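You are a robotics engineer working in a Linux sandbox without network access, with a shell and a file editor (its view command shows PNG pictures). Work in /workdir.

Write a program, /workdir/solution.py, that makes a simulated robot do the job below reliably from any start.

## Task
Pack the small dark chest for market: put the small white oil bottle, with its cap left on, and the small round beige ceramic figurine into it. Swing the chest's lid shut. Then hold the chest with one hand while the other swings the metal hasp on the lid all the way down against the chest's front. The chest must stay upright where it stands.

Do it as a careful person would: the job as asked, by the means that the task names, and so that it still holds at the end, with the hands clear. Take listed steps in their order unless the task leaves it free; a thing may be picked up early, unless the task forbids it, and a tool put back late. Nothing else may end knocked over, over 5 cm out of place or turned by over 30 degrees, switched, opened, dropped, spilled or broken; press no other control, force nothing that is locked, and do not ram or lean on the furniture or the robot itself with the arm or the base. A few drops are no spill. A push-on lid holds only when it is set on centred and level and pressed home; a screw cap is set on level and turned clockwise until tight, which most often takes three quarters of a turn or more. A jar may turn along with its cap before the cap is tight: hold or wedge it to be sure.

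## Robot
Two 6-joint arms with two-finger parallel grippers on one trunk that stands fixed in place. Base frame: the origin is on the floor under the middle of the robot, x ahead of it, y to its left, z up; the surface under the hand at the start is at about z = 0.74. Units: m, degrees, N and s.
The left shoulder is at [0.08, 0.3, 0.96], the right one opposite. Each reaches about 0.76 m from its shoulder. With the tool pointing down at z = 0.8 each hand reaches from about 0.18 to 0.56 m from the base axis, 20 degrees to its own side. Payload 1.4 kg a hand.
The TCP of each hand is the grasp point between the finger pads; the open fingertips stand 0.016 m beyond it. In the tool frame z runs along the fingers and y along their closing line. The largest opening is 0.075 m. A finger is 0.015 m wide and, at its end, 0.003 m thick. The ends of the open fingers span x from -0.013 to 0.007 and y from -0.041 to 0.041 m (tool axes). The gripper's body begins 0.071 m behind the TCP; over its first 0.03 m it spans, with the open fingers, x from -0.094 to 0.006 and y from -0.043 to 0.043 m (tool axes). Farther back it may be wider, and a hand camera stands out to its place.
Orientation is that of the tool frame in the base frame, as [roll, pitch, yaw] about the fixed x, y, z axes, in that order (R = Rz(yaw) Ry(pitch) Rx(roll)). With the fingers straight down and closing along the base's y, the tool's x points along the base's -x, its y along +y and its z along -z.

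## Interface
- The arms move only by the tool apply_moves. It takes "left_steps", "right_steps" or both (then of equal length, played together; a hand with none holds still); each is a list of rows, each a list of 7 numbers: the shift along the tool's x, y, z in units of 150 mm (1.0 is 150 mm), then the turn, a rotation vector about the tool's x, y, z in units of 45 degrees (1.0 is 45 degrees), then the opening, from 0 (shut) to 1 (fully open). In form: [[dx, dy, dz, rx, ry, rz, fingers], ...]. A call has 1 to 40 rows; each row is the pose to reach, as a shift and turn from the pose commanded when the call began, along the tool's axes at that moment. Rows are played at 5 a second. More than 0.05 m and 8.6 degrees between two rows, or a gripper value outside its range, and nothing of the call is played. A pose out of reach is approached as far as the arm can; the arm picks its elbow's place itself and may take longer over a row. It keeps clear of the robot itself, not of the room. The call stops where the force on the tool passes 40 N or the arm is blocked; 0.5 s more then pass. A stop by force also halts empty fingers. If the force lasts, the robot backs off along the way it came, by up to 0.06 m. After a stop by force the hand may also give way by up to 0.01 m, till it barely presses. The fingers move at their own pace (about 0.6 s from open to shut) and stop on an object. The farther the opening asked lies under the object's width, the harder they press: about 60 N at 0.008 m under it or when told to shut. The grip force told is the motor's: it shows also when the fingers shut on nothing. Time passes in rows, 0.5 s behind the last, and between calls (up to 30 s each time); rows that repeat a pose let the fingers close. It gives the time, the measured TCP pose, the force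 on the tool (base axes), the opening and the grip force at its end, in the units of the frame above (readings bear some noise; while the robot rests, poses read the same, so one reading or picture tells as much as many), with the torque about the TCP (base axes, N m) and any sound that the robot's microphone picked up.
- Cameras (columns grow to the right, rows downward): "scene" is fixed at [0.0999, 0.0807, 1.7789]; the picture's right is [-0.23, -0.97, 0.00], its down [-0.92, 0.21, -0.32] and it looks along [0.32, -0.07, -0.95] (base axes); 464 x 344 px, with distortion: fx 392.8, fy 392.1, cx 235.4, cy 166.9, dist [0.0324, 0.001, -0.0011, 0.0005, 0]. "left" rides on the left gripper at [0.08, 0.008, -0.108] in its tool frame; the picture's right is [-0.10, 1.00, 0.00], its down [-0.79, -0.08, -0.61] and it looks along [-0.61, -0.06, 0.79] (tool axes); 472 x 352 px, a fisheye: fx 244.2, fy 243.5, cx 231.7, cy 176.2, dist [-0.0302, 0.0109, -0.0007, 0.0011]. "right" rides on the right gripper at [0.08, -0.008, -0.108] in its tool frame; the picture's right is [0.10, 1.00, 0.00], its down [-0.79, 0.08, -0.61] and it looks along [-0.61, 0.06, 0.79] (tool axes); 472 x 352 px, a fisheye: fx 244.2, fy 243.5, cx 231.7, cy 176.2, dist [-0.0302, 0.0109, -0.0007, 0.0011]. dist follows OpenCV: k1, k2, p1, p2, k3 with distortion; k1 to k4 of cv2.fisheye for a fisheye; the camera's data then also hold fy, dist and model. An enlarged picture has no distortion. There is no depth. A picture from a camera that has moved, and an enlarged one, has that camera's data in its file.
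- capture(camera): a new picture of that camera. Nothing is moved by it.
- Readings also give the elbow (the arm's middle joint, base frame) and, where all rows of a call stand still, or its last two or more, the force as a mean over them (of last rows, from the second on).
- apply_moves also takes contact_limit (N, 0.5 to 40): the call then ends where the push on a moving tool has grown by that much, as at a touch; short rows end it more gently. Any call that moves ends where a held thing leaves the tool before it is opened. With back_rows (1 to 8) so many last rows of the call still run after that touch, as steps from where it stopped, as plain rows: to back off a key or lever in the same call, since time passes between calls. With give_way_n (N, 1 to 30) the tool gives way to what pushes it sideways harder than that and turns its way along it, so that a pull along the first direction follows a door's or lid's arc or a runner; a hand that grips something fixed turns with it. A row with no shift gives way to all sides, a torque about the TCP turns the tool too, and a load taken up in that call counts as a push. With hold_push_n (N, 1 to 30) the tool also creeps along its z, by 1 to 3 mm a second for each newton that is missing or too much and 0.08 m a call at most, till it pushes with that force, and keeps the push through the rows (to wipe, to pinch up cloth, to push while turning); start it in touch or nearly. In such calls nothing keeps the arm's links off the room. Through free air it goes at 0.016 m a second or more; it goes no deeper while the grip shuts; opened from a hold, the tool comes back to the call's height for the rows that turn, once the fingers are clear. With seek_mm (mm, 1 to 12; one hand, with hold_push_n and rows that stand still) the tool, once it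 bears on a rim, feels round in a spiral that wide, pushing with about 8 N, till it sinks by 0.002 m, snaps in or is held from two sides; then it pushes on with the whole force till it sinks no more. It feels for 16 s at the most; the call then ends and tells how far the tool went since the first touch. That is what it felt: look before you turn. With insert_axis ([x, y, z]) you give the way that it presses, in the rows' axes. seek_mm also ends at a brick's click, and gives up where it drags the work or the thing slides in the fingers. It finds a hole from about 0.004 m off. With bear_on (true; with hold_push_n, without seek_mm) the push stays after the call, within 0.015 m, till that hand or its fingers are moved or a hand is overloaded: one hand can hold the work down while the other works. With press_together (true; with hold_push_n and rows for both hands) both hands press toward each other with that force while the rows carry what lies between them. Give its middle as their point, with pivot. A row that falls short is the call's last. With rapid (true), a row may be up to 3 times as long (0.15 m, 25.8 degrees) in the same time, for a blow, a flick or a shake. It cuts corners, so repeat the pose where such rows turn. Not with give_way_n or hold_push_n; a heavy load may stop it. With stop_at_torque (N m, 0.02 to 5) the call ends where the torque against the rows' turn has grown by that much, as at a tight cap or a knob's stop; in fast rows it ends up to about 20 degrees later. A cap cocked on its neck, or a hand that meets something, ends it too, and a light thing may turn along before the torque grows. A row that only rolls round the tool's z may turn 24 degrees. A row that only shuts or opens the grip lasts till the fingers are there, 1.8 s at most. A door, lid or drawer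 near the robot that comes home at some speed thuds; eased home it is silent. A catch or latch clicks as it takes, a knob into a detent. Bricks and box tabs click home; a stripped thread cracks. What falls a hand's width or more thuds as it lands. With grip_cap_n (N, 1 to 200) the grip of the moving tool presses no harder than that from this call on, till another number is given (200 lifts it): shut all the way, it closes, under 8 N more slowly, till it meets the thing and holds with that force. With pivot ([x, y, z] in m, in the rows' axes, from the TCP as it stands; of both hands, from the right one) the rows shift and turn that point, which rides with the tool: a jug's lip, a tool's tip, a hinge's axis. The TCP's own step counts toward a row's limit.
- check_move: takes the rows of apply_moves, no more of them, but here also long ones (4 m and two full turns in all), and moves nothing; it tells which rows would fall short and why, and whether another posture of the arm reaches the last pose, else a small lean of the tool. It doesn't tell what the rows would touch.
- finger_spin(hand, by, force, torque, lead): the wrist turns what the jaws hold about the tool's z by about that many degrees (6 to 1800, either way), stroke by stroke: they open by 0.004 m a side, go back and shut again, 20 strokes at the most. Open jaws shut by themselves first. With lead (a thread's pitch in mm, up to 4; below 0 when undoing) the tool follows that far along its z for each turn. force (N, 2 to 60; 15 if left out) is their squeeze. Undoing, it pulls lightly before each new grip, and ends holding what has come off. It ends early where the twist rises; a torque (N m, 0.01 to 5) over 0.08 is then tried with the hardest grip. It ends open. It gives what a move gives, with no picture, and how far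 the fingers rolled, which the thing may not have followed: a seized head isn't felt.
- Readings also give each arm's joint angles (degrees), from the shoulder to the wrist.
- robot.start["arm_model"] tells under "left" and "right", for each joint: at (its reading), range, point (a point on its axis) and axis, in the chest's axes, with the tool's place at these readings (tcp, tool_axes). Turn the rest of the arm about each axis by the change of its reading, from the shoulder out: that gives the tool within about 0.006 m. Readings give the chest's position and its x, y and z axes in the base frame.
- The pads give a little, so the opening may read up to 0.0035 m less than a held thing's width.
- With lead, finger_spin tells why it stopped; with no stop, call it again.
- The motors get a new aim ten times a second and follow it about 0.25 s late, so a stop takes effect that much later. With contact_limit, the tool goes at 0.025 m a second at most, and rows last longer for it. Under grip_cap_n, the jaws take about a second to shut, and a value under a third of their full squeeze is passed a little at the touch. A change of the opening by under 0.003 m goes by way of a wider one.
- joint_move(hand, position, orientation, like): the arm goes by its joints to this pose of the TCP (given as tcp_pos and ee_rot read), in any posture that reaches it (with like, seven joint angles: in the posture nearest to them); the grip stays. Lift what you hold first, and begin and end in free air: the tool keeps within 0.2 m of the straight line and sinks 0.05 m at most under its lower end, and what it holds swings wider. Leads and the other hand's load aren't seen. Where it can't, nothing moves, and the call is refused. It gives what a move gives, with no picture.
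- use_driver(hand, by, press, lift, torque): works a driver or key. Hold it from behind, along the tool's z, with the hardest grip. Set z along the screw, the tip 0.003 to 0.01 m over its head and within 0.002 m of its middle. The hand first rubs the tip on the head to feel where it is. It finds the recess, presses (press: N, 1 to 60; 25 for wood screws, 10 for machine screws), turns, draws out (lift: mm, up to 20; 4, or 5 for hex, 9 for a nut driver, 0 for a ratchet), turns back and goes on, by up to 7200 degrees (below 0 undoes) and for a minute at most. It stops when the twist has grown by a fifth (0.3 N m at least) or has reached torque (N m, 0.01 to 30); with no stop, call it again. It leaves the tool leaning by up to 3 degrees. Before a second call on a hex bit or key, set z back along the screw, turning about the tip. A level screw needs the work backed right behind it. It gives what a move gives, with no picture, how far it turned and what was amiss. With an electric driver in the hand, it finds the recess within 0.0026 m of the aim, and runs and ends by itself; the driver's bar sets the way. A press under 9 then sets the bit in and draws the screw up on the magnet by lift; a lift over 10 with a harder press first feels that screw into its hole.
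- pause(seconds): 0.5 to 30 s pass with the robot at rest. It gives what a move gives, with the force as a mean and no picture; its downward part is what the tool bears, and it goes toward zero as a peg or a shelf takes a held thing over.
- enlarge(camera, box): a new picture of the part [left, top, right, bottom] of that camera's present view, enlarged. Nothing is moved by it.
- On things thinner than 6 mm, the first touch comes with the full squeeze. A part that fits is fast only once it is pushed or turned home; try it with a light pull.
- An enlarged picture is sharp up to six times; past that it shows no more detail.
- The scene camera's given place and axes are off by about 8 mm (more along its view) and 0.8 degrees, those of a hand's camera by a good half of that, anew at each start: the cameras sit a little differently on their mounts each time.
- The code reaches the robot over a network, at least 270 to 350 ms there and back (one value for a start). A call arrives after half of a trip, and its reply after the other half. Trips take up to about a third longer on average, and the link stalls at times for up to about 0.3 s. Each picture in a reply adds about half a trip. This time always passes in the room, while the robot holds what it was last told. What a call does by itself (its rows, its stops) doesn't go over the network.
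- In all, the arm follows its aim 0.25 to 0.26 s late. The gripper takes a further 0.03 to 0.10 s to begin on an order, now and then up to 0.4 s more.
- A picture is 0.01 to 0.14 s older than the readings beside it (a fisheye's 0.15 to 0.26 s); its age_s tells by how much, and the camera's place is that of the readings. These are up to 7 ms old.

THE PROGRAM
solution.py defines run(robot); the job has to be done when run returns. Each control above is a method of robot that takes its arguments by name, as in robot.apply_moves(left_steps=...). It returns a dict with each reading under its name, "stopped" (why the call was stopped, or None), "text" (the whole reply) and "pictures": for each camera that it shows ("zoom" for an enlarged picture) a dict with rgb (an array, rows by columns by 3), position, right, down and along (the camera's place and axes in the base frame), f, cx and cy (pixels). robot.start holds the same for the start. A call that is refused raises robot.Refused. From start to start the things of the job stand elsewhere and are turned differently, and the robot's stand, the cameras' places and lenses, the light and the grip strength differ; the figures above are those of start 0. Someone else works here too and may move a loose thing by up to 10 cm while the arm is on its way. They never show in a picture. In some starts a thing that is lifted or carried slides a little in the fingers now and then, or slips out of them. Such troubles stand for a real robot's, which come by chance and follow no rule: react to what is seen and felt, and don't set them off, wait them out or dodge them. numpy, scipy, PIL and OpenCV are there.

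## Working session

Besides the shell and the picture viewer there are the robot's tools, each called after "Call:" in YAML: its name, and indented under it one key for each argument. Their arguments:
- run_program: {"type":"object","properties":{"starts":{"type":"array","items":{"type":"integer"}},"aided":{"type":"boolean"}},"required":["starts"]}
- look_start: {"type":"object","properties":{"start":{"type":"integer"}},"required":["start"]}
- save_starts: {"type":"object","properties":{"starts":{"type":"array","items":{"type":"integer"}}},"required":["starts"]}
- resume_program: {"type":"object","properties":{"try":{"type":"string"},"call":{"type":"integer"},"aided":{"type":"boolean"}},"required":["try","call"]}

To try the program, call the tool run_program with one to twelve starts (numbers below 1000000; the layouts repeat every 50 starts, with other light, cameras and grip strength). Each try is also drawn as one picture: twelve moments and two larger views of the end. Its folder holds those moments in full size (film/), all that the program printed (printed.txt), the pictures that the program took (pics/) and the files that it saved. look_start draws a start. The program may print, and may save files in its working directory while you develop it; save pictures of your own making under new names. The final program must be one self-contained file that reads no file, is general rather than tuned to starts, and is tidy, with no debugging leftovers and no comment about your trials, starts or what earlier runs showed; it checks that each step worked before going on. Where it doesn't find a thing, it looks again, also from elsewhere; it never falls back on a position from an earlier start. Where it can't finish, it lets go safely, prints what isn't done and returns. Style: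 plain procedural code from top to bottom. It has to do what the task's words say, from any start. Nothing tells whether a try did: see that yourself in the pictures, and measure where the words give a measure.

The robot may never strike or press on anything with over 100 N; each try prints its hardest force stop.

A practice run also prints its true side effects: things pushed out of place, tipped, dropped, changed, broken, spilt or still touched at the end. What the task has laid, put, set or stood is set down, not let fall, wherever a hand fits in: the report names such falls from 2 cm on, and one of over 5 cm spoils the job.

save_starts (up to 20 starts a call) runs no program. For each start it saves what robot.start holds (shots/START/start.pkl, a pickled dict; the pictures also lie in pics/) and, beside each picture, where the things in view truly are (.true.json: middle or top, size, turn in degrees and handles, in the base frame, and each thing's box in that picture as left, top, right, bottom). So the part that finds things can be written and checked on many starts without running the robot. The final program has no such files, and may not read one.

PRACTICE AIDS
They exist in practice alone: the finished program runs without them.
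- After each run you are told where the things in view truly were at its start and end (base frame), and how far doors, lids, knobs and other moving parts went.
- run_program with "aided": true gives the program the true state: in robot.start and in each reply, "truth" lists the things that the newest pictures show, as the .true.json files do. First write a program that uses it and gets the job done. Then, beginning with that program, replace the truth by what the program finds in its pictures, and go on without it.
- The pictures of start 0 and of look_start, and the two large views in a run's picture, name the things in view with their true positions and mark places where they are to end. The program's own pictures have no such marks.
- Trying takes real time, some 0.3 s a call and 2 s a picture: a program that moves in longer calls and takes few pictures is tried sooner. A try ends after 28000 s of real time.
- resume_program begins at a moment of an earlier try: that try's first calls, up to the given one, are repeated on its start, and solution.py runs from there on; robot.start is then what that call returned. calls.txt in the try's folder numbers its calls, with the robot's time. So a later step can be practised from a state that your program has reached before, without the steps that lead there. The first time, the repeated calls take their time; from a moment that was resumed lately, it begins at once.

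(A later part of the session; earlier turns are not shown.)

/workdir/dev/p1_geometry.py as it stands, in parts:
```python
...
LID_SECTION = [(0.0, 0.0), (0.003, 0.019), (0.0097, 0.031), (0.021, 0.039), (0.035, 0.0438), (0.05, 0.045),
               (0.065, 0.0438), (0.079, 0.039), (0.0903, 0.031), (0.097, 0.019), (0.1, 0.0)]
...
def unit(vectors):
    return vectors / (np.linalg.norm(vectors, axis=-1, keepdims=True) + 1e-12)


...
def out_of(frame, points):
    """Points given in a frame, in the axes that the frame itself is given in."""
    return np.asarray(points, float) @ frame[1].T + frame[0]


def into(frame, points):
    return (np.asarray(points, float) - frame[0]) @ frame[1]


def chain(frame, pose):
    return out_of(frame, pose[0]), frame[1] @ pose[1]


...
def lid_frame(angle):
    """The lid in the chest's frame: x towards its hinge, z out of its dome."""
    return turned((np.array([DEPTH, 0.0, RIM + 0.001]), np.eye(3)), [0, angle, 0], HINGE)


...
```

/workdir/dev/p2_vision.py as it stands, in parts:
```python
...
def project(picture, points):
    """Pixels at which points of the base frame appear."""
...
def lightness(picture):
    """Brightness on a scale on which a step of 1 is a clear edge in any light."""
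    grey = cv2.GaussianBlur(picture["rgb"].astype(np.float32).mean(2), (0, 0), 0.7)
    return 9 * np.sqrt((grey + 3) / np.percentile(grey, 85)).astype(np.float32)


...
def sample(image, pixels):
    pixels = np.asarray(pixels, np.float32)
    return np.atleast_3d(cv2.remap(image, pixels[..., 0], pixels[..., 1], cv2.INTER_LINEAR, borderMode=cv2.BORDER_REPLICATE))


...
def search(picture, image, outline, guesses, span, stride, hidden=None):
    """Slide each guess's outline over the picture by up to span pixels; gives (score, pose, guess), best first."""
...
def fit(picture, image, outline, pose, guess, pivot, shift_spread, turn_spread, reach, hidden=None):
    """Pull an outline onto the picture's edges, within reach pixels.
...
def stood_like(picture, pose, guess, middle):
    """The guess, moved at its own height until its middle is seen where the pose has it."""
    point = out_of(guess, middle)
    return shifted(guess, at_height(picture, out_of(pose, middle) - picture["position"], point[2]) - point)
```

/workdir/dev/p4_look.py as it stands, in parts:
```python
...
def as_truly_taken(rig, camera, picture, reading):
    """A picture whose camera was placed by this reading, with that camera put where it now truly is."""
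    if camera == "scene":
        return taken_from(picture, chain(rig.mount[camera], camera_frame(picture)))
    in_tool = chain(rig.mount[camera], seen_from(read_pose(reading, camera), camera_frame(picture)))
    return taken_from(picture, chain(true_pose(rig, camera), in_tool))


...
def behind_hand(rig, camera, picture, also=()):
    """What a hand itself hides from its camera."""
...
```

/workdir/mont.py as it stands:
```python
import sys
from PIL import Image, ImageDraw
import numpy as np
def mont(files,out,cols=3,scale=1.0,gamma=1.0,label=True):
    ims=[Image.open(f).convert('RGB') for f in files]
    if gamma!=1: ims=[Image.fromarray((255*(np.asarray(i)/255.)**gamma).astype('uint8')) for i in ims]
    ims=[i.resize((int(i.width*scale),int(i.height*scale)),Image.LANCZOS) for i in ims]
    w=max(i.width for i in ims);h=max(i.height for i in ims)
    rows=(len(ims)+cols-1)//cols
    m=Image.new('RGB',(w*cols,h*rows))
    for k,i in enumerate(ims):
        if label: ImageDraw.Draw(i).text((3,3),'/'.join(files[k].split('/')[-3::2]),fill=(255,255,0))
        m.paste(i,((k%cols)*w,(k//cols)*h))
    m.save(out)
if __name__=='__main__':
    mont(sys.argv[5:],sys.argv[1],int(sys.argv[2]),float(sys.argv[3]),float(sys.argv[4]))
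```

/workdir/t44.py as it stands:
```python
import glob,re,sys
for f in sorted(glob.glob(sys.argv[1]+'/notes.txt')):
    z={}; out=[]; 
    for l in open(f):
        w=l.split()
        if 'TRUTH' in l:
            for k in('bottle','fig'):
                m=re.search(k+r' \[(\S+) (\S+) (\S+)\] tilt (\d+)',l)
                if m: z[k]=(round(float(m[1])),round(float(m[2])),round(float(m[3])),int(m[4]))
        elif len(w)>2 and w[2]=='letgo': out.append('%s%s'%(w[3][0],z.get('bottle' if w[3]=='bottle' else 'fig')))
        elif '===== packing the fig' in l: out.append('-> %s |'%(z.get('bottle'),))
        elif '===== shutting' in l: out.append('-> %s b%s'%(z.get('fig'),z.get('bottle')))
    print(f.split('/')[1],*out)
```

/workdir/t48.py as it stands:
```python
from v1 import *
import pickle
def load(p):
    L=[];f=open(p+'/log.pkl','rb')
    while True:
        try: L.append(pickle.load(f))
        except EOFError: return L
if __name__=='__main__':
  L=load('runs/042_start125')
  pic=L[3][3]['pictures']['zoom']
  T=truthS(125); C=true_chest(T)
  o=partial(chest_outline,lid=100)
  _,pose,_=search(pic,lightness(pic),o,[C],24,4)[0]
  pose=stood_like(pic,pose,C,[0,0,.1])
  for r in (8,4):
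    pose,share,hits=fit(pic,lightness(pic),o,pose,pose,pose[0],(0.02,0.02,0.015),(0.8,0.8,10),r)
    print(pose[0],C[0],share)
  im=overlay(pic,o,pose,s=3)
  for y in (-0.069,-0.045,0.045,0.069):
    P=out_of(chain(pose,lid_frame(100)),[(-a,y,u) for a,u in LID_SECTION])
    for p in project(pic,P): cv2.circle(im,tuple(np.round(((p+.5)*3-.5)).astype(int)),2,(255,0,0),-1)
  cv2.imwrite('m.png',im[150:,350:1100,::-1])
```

Call:
run_program:
  starts: [125,575,1025,1475,2025,3325]
  aided: true

```text
start 125: the program ran to its end; ended at 535 s after 224 calls; force stops 0; side effects: none; picture: runs/049_start125/film.png
truly, at the start (base frame, m): cream hen figurine middle [0.482, 0.36, 0.777], turned -51.0 degrees; small dark chest middle [0.468, 0.204, 0.807], turned -94.0 degrees; small oil bottle middle [0.432, 0.025, 0.781], turned -90.0 degrees; chest lid middle [0.552, 0.199, 0.922], turned to 100.0 degrees (shut 0.0, open 100.0); chest hasp middle [0.574, 0.198, 1.0], turned to 120.0 degrees (shut 0.0, open 120.0); wire bow middle [0.648, 0.35, 0.75], turned -90.0 degrees; lid middle [0.432, 0.025, 0.818], turned -90.0 degrees; marker pen middle [0.63, -0.075, 0.749], turned -82.0 degrees; kitchen scale middle [0.44, -0.685, 0.749], turned -90.0 degrees; top wax paper sheet middle [0.714, -0.543, 0.741]; middle wax paper sheet middle [0.713, -0.545, 0.741]; bottom wax paper sheet middle [0.712, -0.547, 0.74]
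truly, at the end (base frame, m): small dark chest middle [0.466, 0.205, 0.807], turned -95.0 degrees; chest lid middle [0.472, 0.205, 0.896], turned to -0.0 degrees (shut 0.0, open 100.0); chest hasp middle [0.416, 0.21, 0.854], turned to -0.0 degrees (shut 0.0, open 120.0); kitchen scale tare button middle [0.364, -0.74, 0.759], slid to -0.0 (shut 0.0, open 0.002); kitchen scale middle [0.44, -0.685, 0.749], turned -90.0 degrees
truly, parts that move: chest lid turns from 0 (shut) to 100 (open) degrees: 100 at the start, -0 to 100 on the way, -0 at the end; chest hasp turns from 0 (shut) to 120 (open) degrees: 120 at the start, -0 to 120 on the way, -0 at the end; kitchen scale tare button slides from 0 (shut) to 2 (open) mm: -0 at the start, -0 to -0 on the way, -0 at the end; opened carton front flap turns from 0 (shut) to 150 (open) degrees: -0 at the start, -0 to -0 on the way, -0 at the end; opened carton left flap turns from 0 (shut) to 150 (open) degrees: -0 at the start, -0 to -0 on the way, -0 at the end; opened carton torn flap turns from 0 (shut) to 150 (open) degrees: -0 at the start, -0 to -0 on the way, -0 at the end; opened carton right flap turns from 0 (shut) to 150 (open) degrees: -0 at the start, -0 to -0 on the way, -0 at the end; taped carton front flap turns from 0 (shut) to 150 (open) degrees: -0 at the start, -0 to -0 on the way, -0 at the end
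packing the bottle: the bottle is no longer where it was seen
packing the figurine: a move ended early: stopped in row 6 (left hand): the held thing left the tool; the commanded pose is now the measured one
Done.

start 575: the program ran to its end; ended at 386 s after 168 calls; force stops 0; side effects: none; picture: runs/049_start575/film.png
truly, at the start (base frame, m): cream hen figurine middle [0.482, 0.36, 0.777], turned -51.0 degrees; small dark chest middle [0.468, 0.204, 0.807], turned -94.0 degrees; small oil bottle middle [0.432, 0.025, 0.781], turned -90.0 degrees; chest lid middle [0.552, 0.199, 0.922], turned to 100.0 degrees (shut 0.0, open 100.0); chest hasp middle [0.574, 0.198, 1.0], turned to 120.0 degrees (shut 0.0, open 120.0); wire bow middle [0.648, 0.35, 0.75], turned -90.0 degrees; lid middle [0.432, 0.025, 0.818], turned -90.0 degrees; marker pen middle [0.63, -0.075, 0.749], turned -82.0 degrees; kitchen scale middle [0.44, -0.685, 0.749], turned -90.0 degrees; top wax paper sheet middle [0.714, -0.543, 0.741]; middle wax paper sheet middle [0.713, -0.545, 0.741]; bottom wax paper sheet middle [0.712, -0.547, 0.74]
truly, at the end (base frame, m): small dark chest middle [0.466, 0.205, 0.807], turned -95.0 degrees; chest lid middle [0.472, 0.204, 0.896], turned to -0.0 degrees (shut 0.0, open 100.0); chest hasp middle [0.417, 0.209, 0.854], turned to -0.0 degrees (shut 0.0, open 120.0); kitchen scale tare button middle [0.364, -0.74, 0.759], slid to -0.0 (shut 0.0, open 0.002); kitchen scale middle [0.44, -0.685, 0.749], turned -90.0 degrees
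truly, parts that move: chest lid turns from 0 (shut) to 100 (open) degrees: 100 at the start, -0 to 100 on the way, -0 at the end; chest hasp turns from 0 (shut) to 120 (open) degrees: 120 at the start, -0 to 120 on the way, -0 at the end; kitchen scale tare button slides from 0 (shut) to 2 (open) mm: -0 at the start, -0 to -0 on the way, -0 at the end; opened carton left flap turns from 0 (shut) to 150 (open) degrees: -0 at the start, -0 to -0 on the way, -0 at the end; opened carton front flap turns from 0 (shut) to 150 (open) degrees: -0 at the start, -0 to -0 on the way, -0 at the end; taped carton front flap turns from 0 (shut) to 150 (open) degrees: -0 at the start, -0 to -0 on the way, -0 at the end
Done.

start 1025: the program ran to its end; ended at 383 s after 162 calls; force stops 0; side effects: none; picture: runs/049_start1025/film.png
truly, at the start (base frame, m): cream hen figurine middle [0.482, 0.36, 0.777], turned -51.0 degrees; small dark chest middle [0.468, 0.204, 0.807], turned -94.0 degrees; small oil bottle middle [0.432, 0.025, 0.781], turned -90.0 degrees; chest lid middle [0.552, 0.199, 0.922], turned to 100.0 degrees (shut 0.0, open 100.0); chest hasp middle [0.574, 0.198, 1.0], turned to 120.0 degrees (shut 0.0, open 120.0); wire bow middle [0.648, 0.35, 0.75], turned -90.0 degrees; lid middle [0.432, 0.025, 0.818], turned -90.0 degrees; marker pen middle [0.63, -0.075, 0.749], turned -82.0 degrees; kitchen scale middle [0.44, -0.685, 0.749], turned -90.0 degrees; top wax paper sheet middle [0.714, -0.543, 0.741]; middle wax paper sheet middle [0.713, -0.545, 0.741]; bottom wax paper sheet middle [0.712, -0.547, 0.74]
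truly, at the end (base frame, m): small dark chest middle [0.465, 0.206, 0.807], turned -95.0 degrees; chest lid middle [0.471, 0.206, 0.896], turned to -0.0 degrees (shut 0.0, open 100.0); chest hasp middle [0.416, 0.211, 0.854], turned to -0.0 degrees (shut 0.0, open 120.0); kitchen scale middle [0.44, -0.685, 0.749], turned -90.0 degrees
truly, parts that move: chest lid turns from 0 (shut) to 100 (open) degrees: 100 at the start, -0 to 100 on the way, -0 at the end; chest hasp turns from 0 (shut) to 120 (open) degrees: 120 at the start, -0 to 120 on the way, -0 at the end; kitchen scale tare button slides from 0 (shut) to 2 (open) mm: -0 at the start, -0 to -0 on the way, -0 at the end; taped carton front flap turns from 0 (shut) to 150 (open) degrees: -0 at the start, -0 to -0 on the way, -0 at the end; taped carton right flap turns from 0 (shut) to 150 (open) degrees: -0 at the start, -0 to -0 on the way, -0 at the end; taped carton left flap turns from 0 (shut) to 150 (open) degrees: -0 at the start, -0 to -0 on the way, -0 at the end
Done.

start 1475: the program ran to its end; ended at 419 s after 179 calls; force stops 0; side effects: none; picture: runs/049_start1475/film.png
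truly, at the start (base frame, m): cream hen figurine middle [0.482, 0.36, 0.777], turned -51.0 degrees; small dark chest middle [0.468, 0.204, 0.807], turned -94.0 degrees; small oil bottle middle [0.432, 0.025, 0.781], turned -90.0 degrees; chest lid middle [0.552, 0.199, 0.922], turned to 100.0 degrees (shut 0.0, open 100.0); chest hasp middle [0.574, 0.198, 1.0], turned to 120.0 degrees (shut 0.0, open 120.0); wire bow middle [0.648, 0.35, 0.75], turned -90.0 degrees; lid middle [0.432, 0.025, 0.818], turned -90.0 degrees; marker pen middle [0.63, -0.075, 0.749], turned -82.0 degrees; kitchen scale middle [0.44, -0.685, 0.749], turned -90.0 degrees; top wax paper sheet middle [0.714, -0.543, 0.741]; middle wax paper sheet middle [0.713, -0.545, 0.741]; bottom wax paper sheet middle [0.712, -0.547, 0.74]
truly, at the end (base frame, m): small dark chest middle [0.465, 0.204, 0.807], turned -94.0 degrees; chest lid middle [0.471, 0.203, 0.896], turned to -0.0 degrees (shut 0.0, open 100.0); chest hasp middle [0.416, 0.208, 0.854], turned to -0.0 degrees (shut 0.0, open 120.0); kitchen scale tare button middle [0.364, -0.74, 0.759], slid to -0.0 (shut 0.0, open 0.002); kitchen scale middle [0.44, -0.685, 0.749], turned -90.0 degrees; front end fondant slice middle [0.41, 0.785, 0.784], turned -90.0 degrees; second fondant slice middle [0.45, 0.785, 0.784], turned -90.0 degrees; third fondant slice middle [0.49, 0.785, 0.784], turned -90.0 degrees; green plastic board middle [0.49, 0.785, 0.746], turned -90.0 degrees; rear end fondant slice middle [0.53, 0.785, 0.784], turned -90.0 degrees
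truly, parts that move: chest lid turns from 0 (shut) to 100 (open) degrees: 100 at the start, -0 to 100 on the way, -0 at the end; chest hasp turns from 0 (shut) to 120 (open) degrees: 120 at the start, -0 to 120 on the way, -0 at the end; kitchen scale tare button slides from 0 (shut) to 2 (open) mm: -0 at the start, -0 to -0 on the way, -0 at the end; opened carton left flap turns from 0 (shut) to 150 (open) degrees: -0 at the start, -0 to -0 on the way, -0 at the end; opened carton front flap turns from 0 (shut) to 150 (open) degrees: -0 at the start, -0 to -0 on the way, -0 at the end; taped carton front flap turns from 0 (shut) to 150 (open) degrees: -0 at the start, -0 to -0 on the way, -0 at the end
Done.

start 2025: the program ran to its end; ended at 467 s after 184 calls; force stops 0; side effects: none; picture: runs/049_start2025/film.png
truly, at the start (base frame, m): cream hen figurine middle [0.482, 0.36, 0.777], turned -51.0 degrees; small dark chest middle [0.468, 0.204, 0.807], turned -94.0 degrees; small oil bottle middle [0.432, 0.025, 0.781], turned -90.0 degrees; chest lid middle [0.552, 0.199, 0.922], turned to 100.0 degrees (shut 0.0, open 100.0); chest hasp middle [0.574, 0.198, 1.0], turned to 120.0 degrees (shut 0.0, open 120.0); wire bow middle [0.648, 0.35, 0.75], turned -90.0 degrees; lid middle [0.432, 0.025, 0.818], turned -90.0 degrees; marker pen middle [0.63, -0.075, 0.749], turned -82.0 degrees; kitchen scale middle [0.44, -0.685, 0.749], turned -90.0 degrees; top wax paper sheet middle [0.714, -0.543, 0.741]; middle wax paper sheet middle [0.713, -0.545, 0.741]; bottom wax paper sheet middle [0.712, -0.547, 0.74]
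truly, at the end (base frame, m): small dark chest middle [0.465, 0.206, 0.807], turned -94.0 degrees; chest lid middle [0.471, 0.206, 0.896], turned to -0.0 degrees (shut 0.0, open 100.0); chest hasp middle [0.415, 0.21, 0.854], turned to -0.0 degrees (shut 0.0, open 120.0); kitchen scale tare button middle [0.364, -0.74, 0.759], slid to -0.0 (shut 0.0, open 0.002); kitchen scale middle [0.44, -0.685, 0.749], turned -90.0 degrees; front end fondant slice middle [0.41, 0.785, 0.784], turned -90.0 degrees; second fondant slice middle [0.45, 0.785, 0.784], turned -90.0 degrees; third fondant slice middle [0.49, 0.785, 0.784], turned -90.0 degrees; green plastic board middle [0.49, 0.785, 0.746], turned -90.0 degrees; rear end fondant slice middle [0.53, 0.785, 0.784], turned -90.0 degrees
truly, parts that move: chest lid turns from 0 (shut) to 100 (open) degrees: 100 at the start, -0 to 100 on the way, -0 at the end; chest hasp turns from 0 (shut) to 120 (open) degrees: 120 at the start, -0 to 120 on the way, -0 at the end; kitchen scale tare button slides from 0 (shut) to 2 (open) mm: -0 at the start, -0 to -0 on the way, -0 at the end; taped carton front flap turns from 0 (shut) to 150 (open) degrees: -0 at the start, -0 to -0 on the way, -0 at the end; taped carton right flap turns from 0 (shut) to 150 (open) degrees: -0 at the start, -0 to -0 on the way, -0 at the end; taped carton left flap turns from 0 (shut) to 150 (open) degrees: -0 at the start, -0 to -0 on the way, -0 at the end
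packing the figurine: the figurine is no longer where it was seen
Done.

start 3325: the program ran to its end; ended at 362 s after 147 calls; force stops 0; side effects: none; picture: runs/049_start3325/film.png
truly, at the start (base frame, m): cream hen figurine middle [0.482, 0.36, 0.777], turned -51.0 degrees; small dark chest middle [0.468, 0.204, 0.807], turned -94.0 degrees; small oil bottle middle [0.432, 0.025, 0.781], turned -90.0 degrees; chest lid middle [0.552, 0.199, 0.922], turned to 100.0 degrees (shut 0.0, open 100.0); chest hasp middle [0.574, 0.198, 1.0], turned to 120.0 degrees (shut 0.0, open 120.0); wire bow middle [0.648, 0.35, 0.75], turned -90.0 degrees; lid middle [0.432, 0.025, 0.818], turned -90.0 degrees; marker pen middle [0.63, -0.075, 0.749], turned -82.0 degrees; kitchen scale middle [0.44, -0.685, 0.749], turned -90.0 degrees; top wax paper sheet middle [0.714, -0.543, 0.741]; middle wax paper sheet middle [0.713, -0.545, 0.741]; bottom wax paper sheet middle [0.712, -0.547, 0.74]
truly, at the end (base frame, m): small dark chest middle [0.466, 0.202, 0.807], turned -94.0 degrees; chest lid middle [0.472, 0.201, 0.896], turned to -0.0 degrees (shut 0.0, open 100.0); chest hasp middle [0.417, 0.205, 0.854], turned to -0.0 degrees (shut 0.0, open 120.0); kitchen scale tare button middle [0.364, -0.74, 0.759], slid to -0.0 (shut 0.0, open 0.002); kitchen scale middle [0.44, -0.685, 0.749], turned -90.0 degrees; wire bow middle [0.648, 0.35, 0.75], turned -90.0 degrees
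truly, parts that move: chest lid turns from 0 (shut) to 100 (open) degrees: 100 at the start, -0 to 100 on the way, -0 at the end; chest hasp turns from 0 (shut) to 120 (open) degrees: 120 at the start, -0 to 120 on the way, -0 at the end; kitchen scale tare button slides from 0 (shut) to 2 (open) mm: -0 at the start, -0 to -0 on the way, -0 at the end; opened carton left flap turns from 0 (shut) to 150 (open) degrees: -0 at the start, -0 to -0 on the way, -0 at the end; opened carton front flap turns from 0 (shut) to 150 (open) degrees: -0 at the start, -0 to -0 on the way, -0 at the end; taped carton front flap turns from 0 (shut) to 150 (open) degrees: -0 at the start, -0 to -0 on the way, -0 at the end
Done.
```

```bash
cd /workdir && for d in runs/049*; do echo "== $d"; grep -E "^[0-9]+ t[0-9]+ ((scene|left|right) chest|hasp|!!!!!|SOUND)" $d/notes.txt | cut -c1-150 | awk '{ $2=""; print }' | head -30; done | cut -c1-135 | head -120; python3 t44.py 'runs/049*'
```

```text
== runs/049_start1025
3  scene chest [483.3 205.4 735.1] -3.91 0.744 167 100
11  scene chest [483.3 205.3 740.0] -3.87 0.748 166 100
47  scene chest [483.0 205.1 740.0] -3.93 0.753 165 100
62  scene chest [483.0 205.2 740.0] -3.93 0.745 165 100
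104  scene chest [482.8 205.3 740.1] -3.84 0.759 167 100
113  scene chest [482.9 205.3 740.0] -3.83 0.738 163 100
130  scene chest [483.9 207.6 742.1] -4.34 0.774 151 0
131  scene chest [484.0 207.8 740.1] -4.36 0.766 151 0
157  scene chest [481.0 209.0 739.5] -5.62 0.734 145 0
160  left chest [487.8 206.6 740.6] -4.06 0.782 142 0
161  hasp left 3 [7.1 7.0 7.3 6.0 4.4 3.1 3.0 2.5 2.1 2.0 1.7 1.4] 3.55
== runs/049_start125
3  scene chest [475.0 201.0 724.2] -2.96 0.645 98 100
11  scene chest [474.8 200.9 739.9] -2.99 0.646 98.8 100
51  scene chest [473.3 200.2 739.7] -3.14 0.631 97.1 100
61  !!!!! packing the bottle the bottle is no longer where it was seen
65  scene chest [475.8 201.3 741.8] -3.3 0.681 110 90
98  scene chest [476.1 201.4 740.1] -3.3 0.653 104 90
111  !!!!! packing the figurine a move ended early: stopped in row 6 (left hand): the held thing left the tool; the commanded pose is n
115  scene chest [476.1 201.4 739.9] -3.3 0.65 104 90
153  scene chest [475.4 201.4 739.8] -3.32 0.634 101 90
165  scene chest [475.4 201.4 740.0] -3.33 0.623 100 90
187  scene chest [476.2 201.8 740.4] -3.49 0.596 98.9 90
189  scene chest [526.5 221.2 729.4] -14.2 0.312 51.7 80
191  left chest [483.7 212.7 742.7] -1.69 0.762 143 0
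193  scene chest [475.2 201.5 739.7] -3.58 0.666 99.3 0
219  scene chest [473.8 202.2 739.9] -4.66 0.668 115 0
222  left chest [475.2 215.3 738.7] -2 0.759 149 0
223  hasp left 1.5 [6.9 7.1 6.9 5.7 3.0 2.8 2.7 2.4 2.0 1.7 1.7 1.5] 3.24
== runs/049_start1475
3  scene chest [462.2 216.9 728.7] -3.24 0.741 155 100
22  scene chest [462.1 217.1 739.9] -3.23 0.734 154 100
58  scene chest [460.7 216.3 739.8] -3.45 0.726 153 100
73  scene chest [460.6 216.3 740.0] -3.44 0.728 153 100
127  scene chest [460.4 216.0 740.3] -3.51 0.706 148 100
129  scene chest [460.4 216.0 740.0] -3.5 0.725 152 100
141  SOUND heard: thud
145  scene chest [461.4 212.0 745.9] -3.41 0.762 114 0
146  scene chest [461.6 211.3 740.7] -3.42 0.777 115 0
174  scene chest [460.3 212.2 739.6] -4 0.8 121 0
177  left chest [466.2 208.6 741.0] -3.32 0.768 145 0
178  hasp left 1.5 [7.2 7.5 6.7 5.3 3.1 2.9 2.6 2.0 1.8 1.5 1.4 1.2] 3.04
== runs/049_start2025
3  scene chest [457.6 206.5 738.9] -3.16 0.743 195 100
28  scene chest [457.6 207.4 739.1] -3.12 0.699 183 100
63  scene chest [456.5 207.4 739.9] -2.84 0.7 182 100
78  scene chest [456.7 207.7 739.7] -2.84 0.742 194 100
95  !!!!! packing the figurine the figurine is no longer where it was seen
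99  scene chest [456.7 207.6 740.0] -2.84 0.727 190 100
137  scene chest [456.6 207.7 739.8] -2.87 0.721 188 100
139  scene chest [456.6 207.7 740.1] -2.86 0.726 189 100
152  SOUND heard: thud
156  scene chest [454.8 200.1 750.2] -3.39 0.704 105 0
157  scene chest [454.5 200.4 740.2] -3.29 0.701 104 0
183  scene chest [453.3 201.5 740.2] -4.46 0.633 95 0
184  hasp scene 0 [6.4 5.9 3.2 2.4 2.4 2.1 2.1 2.0 1.8 1.5 1.3 1.3] 1.19
== runs/049_start3325
3  scene chest [441.6 198.7 728.2] -4.43 0.753 175 100
13  scene chest [441.4 198.4 739.8] -4.4 0.767 178 100
49  scene chest [439.9 197.5 740.1] -4.74 0.74 171 100
51  scene chest [440.0 197.5 740.0] -4.77 0.739 170 100
90  scene chest [440.0 197.6 740.1] -4.78 0.738 170 100
100  scene chest [440.0 197.6 740.0] -4.78 0.741 171 100
116  scene chest [441.3 199.4 742.6] -4.76 0.785 157 0
117  scene chest [441.4 200.0 740.3] -4.79 0.747 150 0
142  scene chest [441.2 198.9 740.0] -4.69 0.752 152 0
145  left chest [445.7 201.5 736.8] -3.37 0.707 132 0
146  hasp left 1.5 [7.0 7.0 6.8 5.6 2.9 2.6 2.4 1.9 1.6 1.4 1.3 1.2] 2.57
== runs/049_start575
3  scene chest [467.4 203.1 727.6] -4.02 0.798 128 100
11  scene chest [467.4 203.1 739.9] -4.01 0.786 123 100
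49  scene chest [467.0 202.7 740.0] -3.97 0.801 127 100
63  scene chest [467.0 202.7 740.0] -3.97 0.806 128 100
109  scene chest [466.9 202.7 740.0] -3.97 0.801 127 100
118  scene chest [466.9 202.7 740.0] -3.97 0.803 129 100
135  scene chest [467.7 202.9 740.9] -4.09 0.799 130 0
136  scene chest [467.6 202.9 739.7] -4.12 0.783 128 0
163  scene chest [465.9 203.6 739.9] -5.12 0.775 126 0
166  left chest [472.0 199.8 740.0] -4.07 0.75 143 0
167  hasp left 3 [7.2 7.2 7.2 5.7 3.2 3.2 2.8 2.6 2.2 2.1 1.7 1.4] 3.53
049_start1025 b(20, -31, 59, 1) -> (20, -35, 48, 0) | f(2, 13, 55, 0) -> (3, 12, 44, 0) b(22, -35, 48, 0)
049_start125 b(21, -31, 55, 1) -> (21, -31, 48, 0) | f(3, 16, 52, 7) -> (-9, 16, 44, 0) b(21, -31, 48, 0)
049_start1475 b(19, -32, 60, 1) -> (16, -34, 48, 0) | f(8, 12, 55, 3) -> (11, 11, 44, 0) b(18, -34, 48, 0)
049_start2025 b(10, -32, 59, 1) -> (10, -31, 48, 0) | f(11, 15, 52, 0) -> (5, 16, 44, 0) b(10, -31, 48, 0)
049_start3325 b(16, -32, 59, 1) -> (16, -32, 48, 0) | f(5, 18, 54, 3) -> (11, 16, 44, 0) b(16, -32, 48, 0)
049_start575 b(21, -32, 56, 1) -> (20, -32, 48, 0) | f(7, 11, 55, 4) -> (15, 10, 44, 0) b(21, -32, 48, 0)
```

```bash
cd /workdir && awk '$1>=46 && $1<=98' runs/049_start125/notes.txt | grep -v " go " | cut -c1-170; cd runs/049_start125; python3 ../../mont.py ../../m.png 4 0.75 1 v051.jpg v05[2-9].jpg v06[0-9].jpg v07[0-4].jpg
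```

```text
46 t92 sight chest left [0.182 -0.247 -1.032] [0.127 0.140 0.071] 0.84 63.8
46 t92 letgo bottle
47 t95       TRUTH chest [473.0 203.6 740.0] yaw -4.0 tilt 0 bottle [21.2 -31.2 48.0] tilt 0 fig [-1.9 156.7 37.0] tilt 0
49 t98 sight chest left [0.517 0.224 0.733] [-0.030 -0.496 0.685] 0.81 85
51 t104 lids ((100 0.631 97.1) (90 0.648 104) (80 0.623 99.1) (70 0.588 94.1) (0 0.622 92.6))
51 t104 scene chest [473.3 200.2 739.7] -3.14 0.631 97.1 100
52 t104 sight bottle scene ([492.3 168.5 747.0] [0.000 0.000 1.000]) 0 0 inside
54 t104 sight bottle scene ([438.8 117.8 749.6] [0.948 0.318 -0.005]) 0.36 33.1 
55 t104 sight bottle scene ([232.1 22.8 771.3] [0.937 0.348 -0.012]) 0.479 41.6 
56 t104 sight bottle scene ([524.0 182.3 758.3] [-0.131 0.991 0.002]) 0.458 43 
57 t104 sight bottle scene ([345.4 160.0 757.0] [-0.028 -1.000 0.004]) 0.331 36.7 
58 t104 sight bottle scene ([645.8 -52.6 749.0] [0.186 -0.983 -0.001]) 0.648 24 
58 t104 plan grip bottle right 0.0894 [11.1 75.0 25.2 55.8 3.9 90.3] 20.5 24.3
60 t125 sight chest right [0.000 -0.000 0.000] [-0.000 0.000 -0.000] 0 0
61 t125 sight bottle right ([625.9 -63.2 732.0] [0.184 -0.982 0.032]) 0.45 48.6 
61 t125 !!!!! packing the bottle the bottle is no longer where it was seen
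65 t136 lids ((100 0.635 97.8) (90 0.681 110) (80 0.626 102) (70 0.599 96.4) (0 0.643 96.5))
65 t136 scene chest [475.8 201.3 741.8] -3.3 0.681 110 90
67 t136 sight bottle scene ([235.0 20.1 771.0] [0.932 0.362 0.002]) 0.408 35.1 
68 t136 sight bottle scene ([444.2 119.7 749.8] [0.950 0.311 -0.004]) 0.406 36.9 
69 t136 sight bottle scene ([503.3 332.5 773.4] [0.100 -0.995 -0.002]) 0.4 44.8 
70 t136 sight bottle scene ([248.9 29.7 761.7] [0.910 0.415 0.001]) 0.399 34.7 
71 t136 sight bottle scene ([236.2 306.2 756.2] [-0.144 -0.990 -0.007]) 0.361 38.9 
72 t136 sight bottle scene ([285.6 -58.4 777.5] [-0.032 0.999 -0.011]) 0.405 43.8 
73 t136 sight bottle scene ([475.8 201.3 747.0] [0.000 0.000 1.000]) 0 0 inside
74 t136 sight bottle scene ([397.8 201.3 762.0] [1.000 0.000 0.000]) 0 0 inside
76 t161 sight chest left [-8.8 2.5 -6.2] [-2.3 -6.3 -0.9] 0.751 125
78 t161 sight bottle left ([264.8 257.5 760.6] [-1.000 0.016 0.002]) 0.328 34.7 
79 t161 sight bottle left ([659.7 210.6 753.6] [0.107 -0.994 -0.001]) 0.212 22.9 
80 t161 sight bottle left ([663.7 133.7 745.9] [0.165 0.986 0.007]) 0.259 28.8 
81 t161 sight bottle left ([598.5 61.0 735.8] [0.952 -0.306 -0.008]) 0.211 22 
82 t161 sight bottle left ([401.7 -125.6 740.0] [0.000 0.000 1.000]) 0 0 
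83 t161 sight bottle left ([847.6 -77.1 756.7] [-0.775 -0.632 0.003]) 0.256 28.6 
84 t161 sight bottle left ([510.9 163.4 742.6] [-0.103 0.034 0.994]) 0.511 45 inside
85 t161 sight bottle left ([533.4 156.0 753.7] [-0.999 0.020 -0.051]) 0.409 45.8 inside
88 t190 sight chest left [8.2 -3.8 13.7] [-6.6 3.2 0.2] 0.83 221
90 t190 sight bottle left ([585.8 388.2 769.7] [-0.073 -0.997 0.001]) 0.283 18.4 
91 t190 sight bottle left ([521.1 256.8 741.9] [-0.999 0.034 -0.000]) 0.39 42.1 
92 t190 sight bottle left ([309.2 -3.2 744.3] [-0.019 0.001 1.000]) 0.286 30.1 
93 t190 sight bottle left ([785.1 430.3 740.0] [0.000 0.000 1.000]) 0 0 
94 t190 sight bottle left ([822.8 -193.3 750.9] [-0.235 0.972 0.016]) 0.28 27.2 
95 t190 sight bottle left ([601.8 300.9 742.7] [0.010 1.000 -0.003]) 0.371 21.9 
96 t190 sight bottle left ([493.8 173.5 751.0] [-0.001 -0.025 1.000]) 0.861 58.5 inside
97 t207 ===== packing the figurine
98 t207 lids ((100 0.618 94.5) (90 0.653 104) (80 0.619 99.6) (70 0.553 89.6) (0 0.617 92.5))
98 t207 scene chest [476.1 201.4 740.1] -3.3 0.653 104 90
```

View /workdir/m.png

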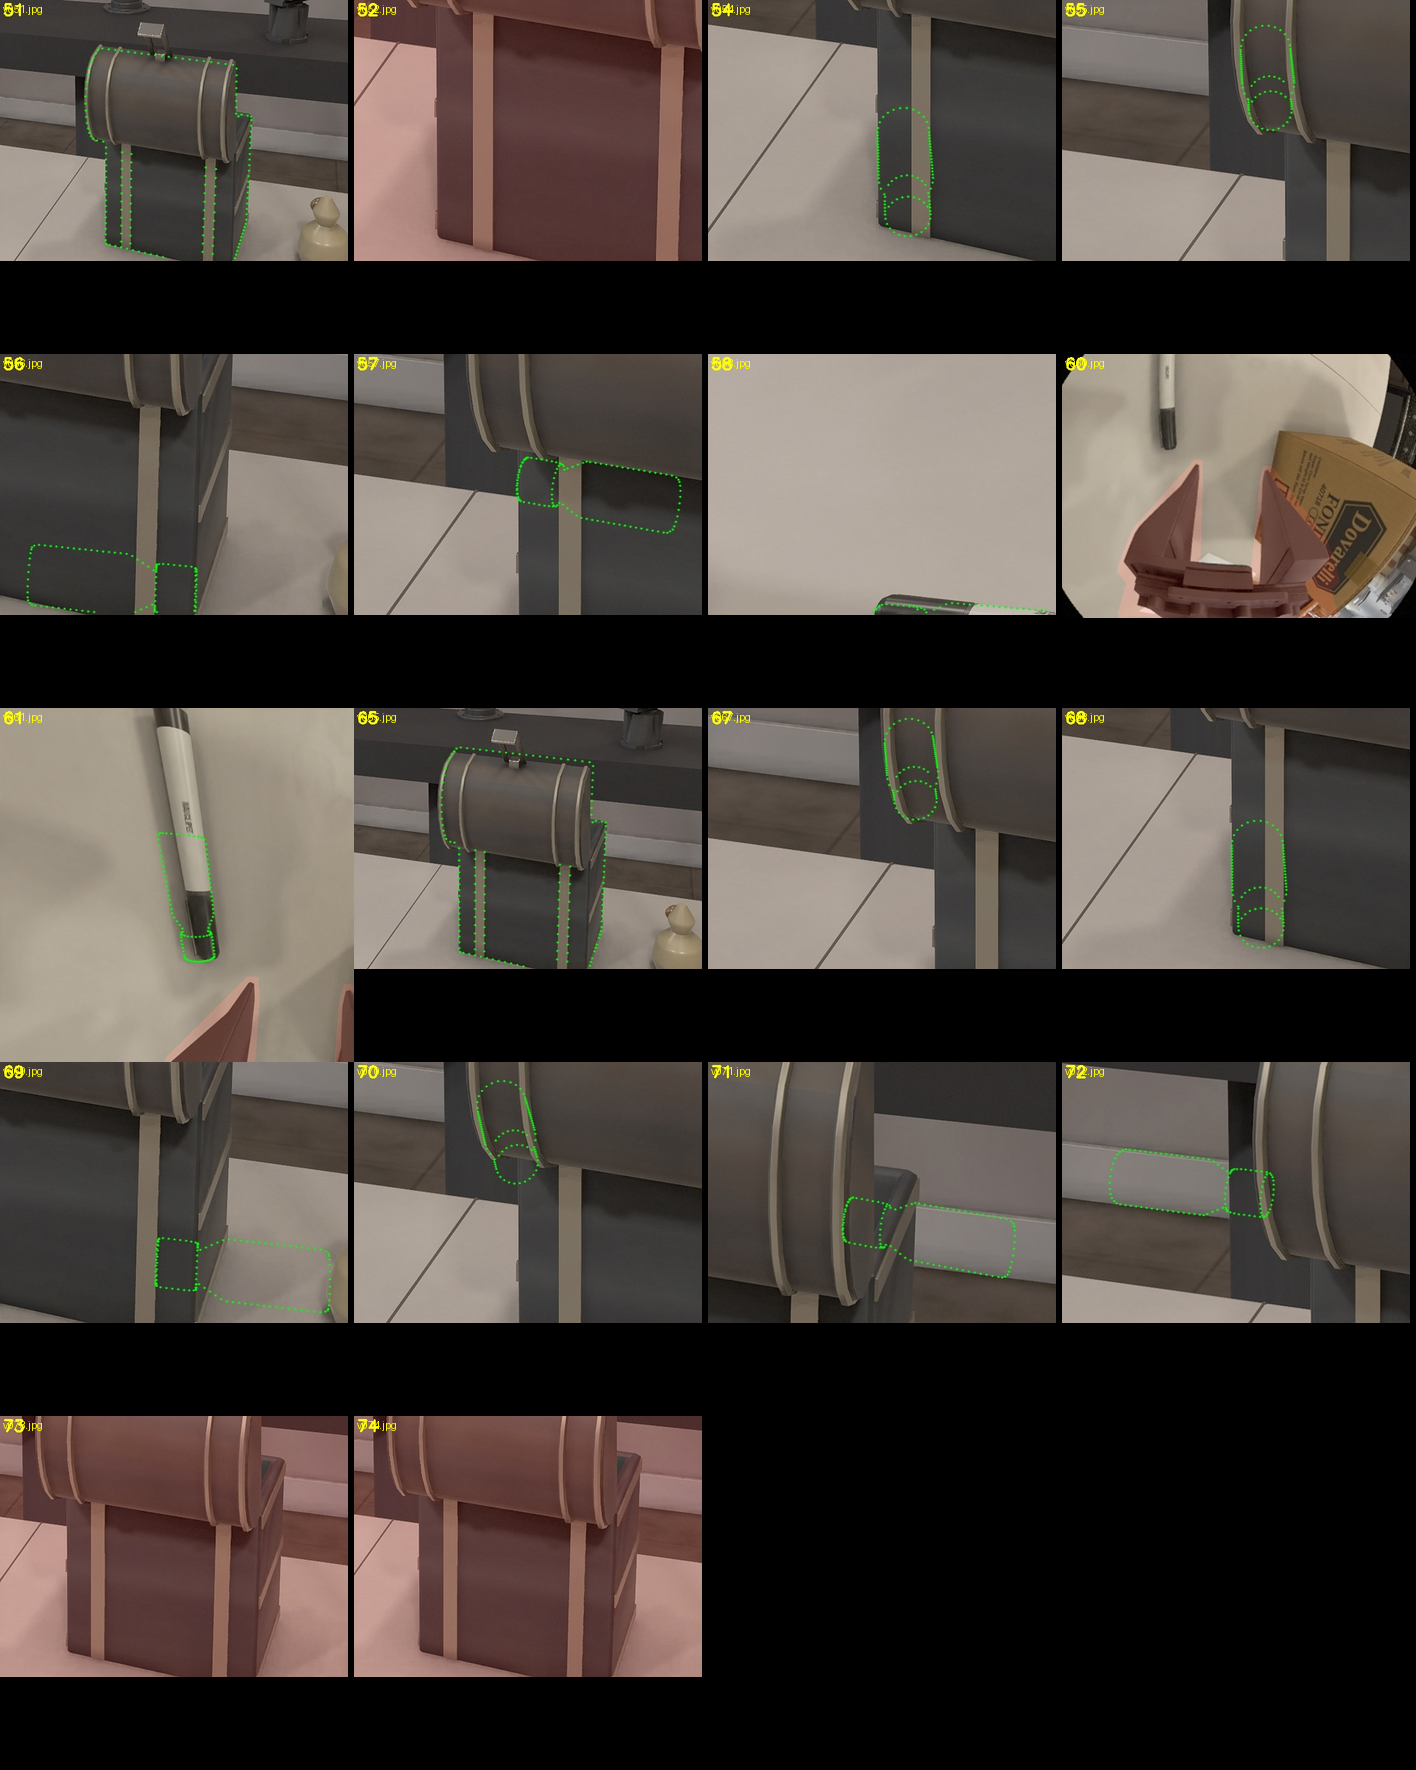

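```bash
cd /workdir && python3 t45.py | cut -c1-330; python3 - <<'E'
import re,sys
src=open('/workdir/t45.py').read().split("for nm in")[0]; exec(src)
for nm in('bottle','figurine'):
  for sc in (True,False):
    R=[r for r in rows if r[0]==nm and r[1]==sc and r[2]=='' and r[3]<25 and r[4]>.48 and not r[9]]
    print(nm,sc,len(R),'hits pct',np.percentile([r[5] for r in R],[0,1,5,50]).round(),'share',np.percentile([r[4] for r in R],[0,1,5,50]).round(2))
E
```

```text
bottle inside scene 65 38
   good 0.00/0(049s125@52 t0) 0.00/0(049s575@50 t0) 0.23/7(049s2025@64 t0) 0.27/24(029s26@46 t0) 0.31/24(039s86@42 t0) 0.39/25(041s60@28 t0)
   bad  0.81/47(036s6@54 e28 in up) 0.78/21(049s3325@50 e34 in up) 0.72/58(042s112@44 e25 in up) 0.61/34(041s58@63 e32 in up) 0.50/34(041s60@29 e34 in) 0.47/52(041s75@97 e61 in) 0.45/50(039s86@43 e47 in) 0.44/49(041s75@58 e169)
bottle inside hand 11 20
   good 0.51/45(049s125@84 t0) 0.52/47(041s70@68 t0) 0.60/47(029s26@81 t0) 0.61/52(049s1025@60 t0) 0.61/53(049s1475@71 t0) 0.62/53(049s575@61 t0)
   bad  0.52/56(041s57@75 e438) 0.37/32(041s57@39 e564) 0.36/38(041s57@63 e545) 0.35/28(041s70@57 e178 in) 0.32/29(039s86@53 e98 in) 0.32/30(041s57@50 e424 up) 0.32/29(029s26@70 e136 in) 0.32/30(041s57@62 e520 up)
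bottle  scene 141 145
   good 0.48/27(022s36@5 t0) 0.54/30(022s36@23 t0) 0.55/31(022s8@13 t0) 0.57/60(049s1025@13 t0) 0.59/33(037s36@10 t0) 0.60/43(029s23@5 t0)
   bad  0.91/53(036s6@17 e25 up) 0.84/57(041s58@31 e30 up) 0.81/63(023s33@5 e26 up) 0.81/56(041s58@10 e30 up) 0.79/62(023s33@10 e25 up) 0.77/54(041s58@5 e30 up) 0.76/66(042s112@5 e27 up) 0.76/66(042s112@10 e27 up)
bottle  hand 386 88
   good 0.40/28(042s110@21 t2) 0.54/45(041s62@44 t89) 0.55/58(042s110@17 t0) 0.55/41(049s1025@29 t4) 0.55/40(041s62@78 t1) 0.55/41(029s30@26 t2)
   bad  0.90/61(041s58@42 e27 up) 0.87/60(041s58@48 e31 in up) 0.84/80(023s33@13 e27 up) 0.83/58(041s58@22 e28 up) 0.81/87(023s33@15 e26 up) 0.77/84(023s33@17 e25 up) 0.77/78(036s6@20 e27 up) 0.75/74(041s58@13 e31 up)
figurine inside scene 72 69
   good 0.00/0(049s125@154 t0) 0.00/0(049s125@159 t0) 0.00/0(049s575@110 t0) 0.00/0(049s575@112 t0) 0.37/15(021s17@98 t0) 0.44/21(039s89@104 t0)
   bad  0.82/29(042s112@132 e25 in up) 0.72/35(036s6@106 e28 in up) 0.59/8(049s3325@94 e48 in up) 0.55/8(049s3325@91 e47 in up) 0.48/26(041s70@91 e171) 0.39/24(041s62@122 e212) 0.37/16(041s65@53 e51 in up) 0.37/22(036s39@235 e328)
figurine inside hand 4 156
   good 0.67/14(039s89@115 t0) 0.73/44(049s125@163 t0) 0.81/49(049s1025@111 t0) 0.83/49(049s575@116 t0)
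   bad  0.86/22(039s89@116 e40 in) 0.80/48(049s3325@98 e34 in up) 0.73/12(036s39@203 e331) 0.68/13(036s39@241 e332) 0.63/11(036s39@85 e331) 0.63/12(036s39@162 e308) 0.61/14(036s39@249 e307) 0.60/13(036s39@273 e306)
figurine  scene 177 65
   good 0.46/44(036s39@174 t112) 0.46/43(036s39@198 t112) 0.47/45(036s39@104 t112) 0.48/45(036s39@261 t112) 0.49/45(036s39@150 t112) 0.57/39(039s86@80 t0)
   bad  0.93/56(036s6@57 e28 up) 0.93/56(036s6@14 e28 up) 0.93/56(036s6@66 e28 up) 0.88/61(042s112@71 e28 up) 0.88/61(042s112@88 e28 up) 0.87/51(023s33@47 e26 up) 0.86/74(049s3325@12 e30 up) 0.86/73(049s3325@53 e31 up)
figurine  hand 461 136
   good 0.20/19(036s39@231 t112) 0.20/20(036s39@192 t112) 0.25/25(036s39@255 t112) 0.26/26(036s39@121 t112) 0.28/28(036s39@98 t112) 0.30/8(041s75@144 t101)
   bad  0.97/75(042s112@108 e27 in up) 0.95/64(042s112@74 e30 up) 0.94/67(042s112@50 e30 up) 0.93/74(039s23@65 e26 up) 0.92/66(023s33@70 e27 in up) 0.90/67(042s112@91 e31 up) 0.89/66(023s33@60 e29 up) 0.89/70(036s6@85 e26 in up)
bottle True 140 hits pct [30. 32. 45. 59.] share [0.54 0.56 0.64 0.77]
bottle False 318 hits pct [39. 47. 53. 70.] share [0.54 0.57 0.62 0.76]
figurine True 177 hits pct [29. 35. 39. 54.] share [0.48 0.51 0.63 0.87]
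figurine False 384 hits pct [14. 37. 46. 70.] share [0.48 0.52 0.6  0.79]
```

```bash
cd /workdir && cat > t50.py <<'E'
from v1 import *
from t48 import load
import re,os
def chest_pics(pattern):
    out=[]
    for d in sorted(glob.glob(pattern)):
        L=load(d); N=open(d+'/notes.txt',errors='ignore').read().splitlines(); lid=100
        for l in N:
            m=re.search(r'TRUTH.* lid (\S+)',l)
            if m: lid=abs(float(m[1]))
            m=re.match(r'(\d+) t\d+ (scene|left|right) chest',l)
            if m:
                n=int(m[1]); _,name,k,r,st=L[n]
                if st['chest'] is None: continue
                rd=[x[3] for x in L[:n] if 'left_tcp_pos' in x[3] and x[1] not in('capture','enlarge')][-1]
                rig=SimpleNamespace(**st,reading=rd)
                pic=as_truly_taken(rig,m[2],r['pictures']['zoom'],rd)
                out.append((d,n,m[2],round(lid),pic,rig.chest,behind_hand(rig,m[2],pic)))
    return out
if __name__=='__main__':
    P=chest_pics('runs/049*')+chest_pics('runs/042*')+chest_pics('runs/039*')
    pickle.dump(P,open('chest_pics.pkl','wb')); print(len(P))
    S=[];seen=set()
    for d,n,cam,lid,pic,C,hid in P:
        if (d,cam,lid) in seen or lid not in (0,100): continue
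        seen.add((d,cam,lid)); o=partial(chest_outline,lid=lid); im=lightness(pic)
        _,pose,_=search(pic,im,o,[C],24,4,hid)[0]; pose=stood_like(pic,pose,C,[0,0,.1]); sw=.8 if cam=='scene' else 4
        for r in (8,4): pose,sh,h=fit(pic,im,o,pose,pose,pose[0],(.02,.02,.015),(sw,sw,10),r,hid)
        if sh>.6: S.append((pic,im,chain(pose,lid_frame(lid))))
    sec=np.array(LID_SECTION); mid=(sec[1:]+sec[:-1])/2; tan=unit(np.diff(sec,axis=0)); 
    T=np.column_stack([-tan[:,0],0*tan[:,0],tan[:,1]]); Nn=np.column_stack([tan[:,1],0*tan[:,0],tan[:,0]]); M=np.column_stack([-mid[:,0],0*mid[:,0],mid[:,1]])
    res=[]
    for y0 in np.arange(.043,.0481,.0005):
      for h in np.arange(-.001,.0031,.0005):
        for r in (.0012,.0015,.0018,.0021):
            tot=[]
            for pic,im,F in S:
                eye=into(F,pic['position'])
                for sy in(1,-1):
                    c=M+Nn*h+[0,sy*y0,0]; v=unit(eye-c); ok=(v*Nn).sum(1)>.4
                    if not ok.any(): continue
                    w=unit(np.cross(T,v))[ok]; c=c[ok]
                    for sg in(1,-1):
                        a,b=(sample(im,project(pic,out_of(F,c+sg*w*(r+e)))[None])[0,:,0] for e in(-.0006,.0006))
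                        tot+=list(np.clip(a-b,-1,2))
            res.append((np.mean(tot),y0,h,r,len(tot)))
    for x in sorted(res)[::-1][:8]: print(np.round(x,4))
E
python3 t50.py
```

```text
186
[  1.1546   0.0455   0.002    0.0012 902.    ]
[  1.149    0.045    0.002    0.0012 902.    ]
[  1.1303   0.0455   0.0015   0.0012 902.    ]
[  1.1233   0.045    0.0015   0.0012 902.    ]
[  1.1222   0.045    0.002    0.0015 902.    ]
[  1.1198   0.045    0.0015   0.0015 902.    ]
[  1.1078   0.045    0.0025   0.0012 902.    ]
[  1.1075   0.0455   0.002    0.0015 902.    ]
```

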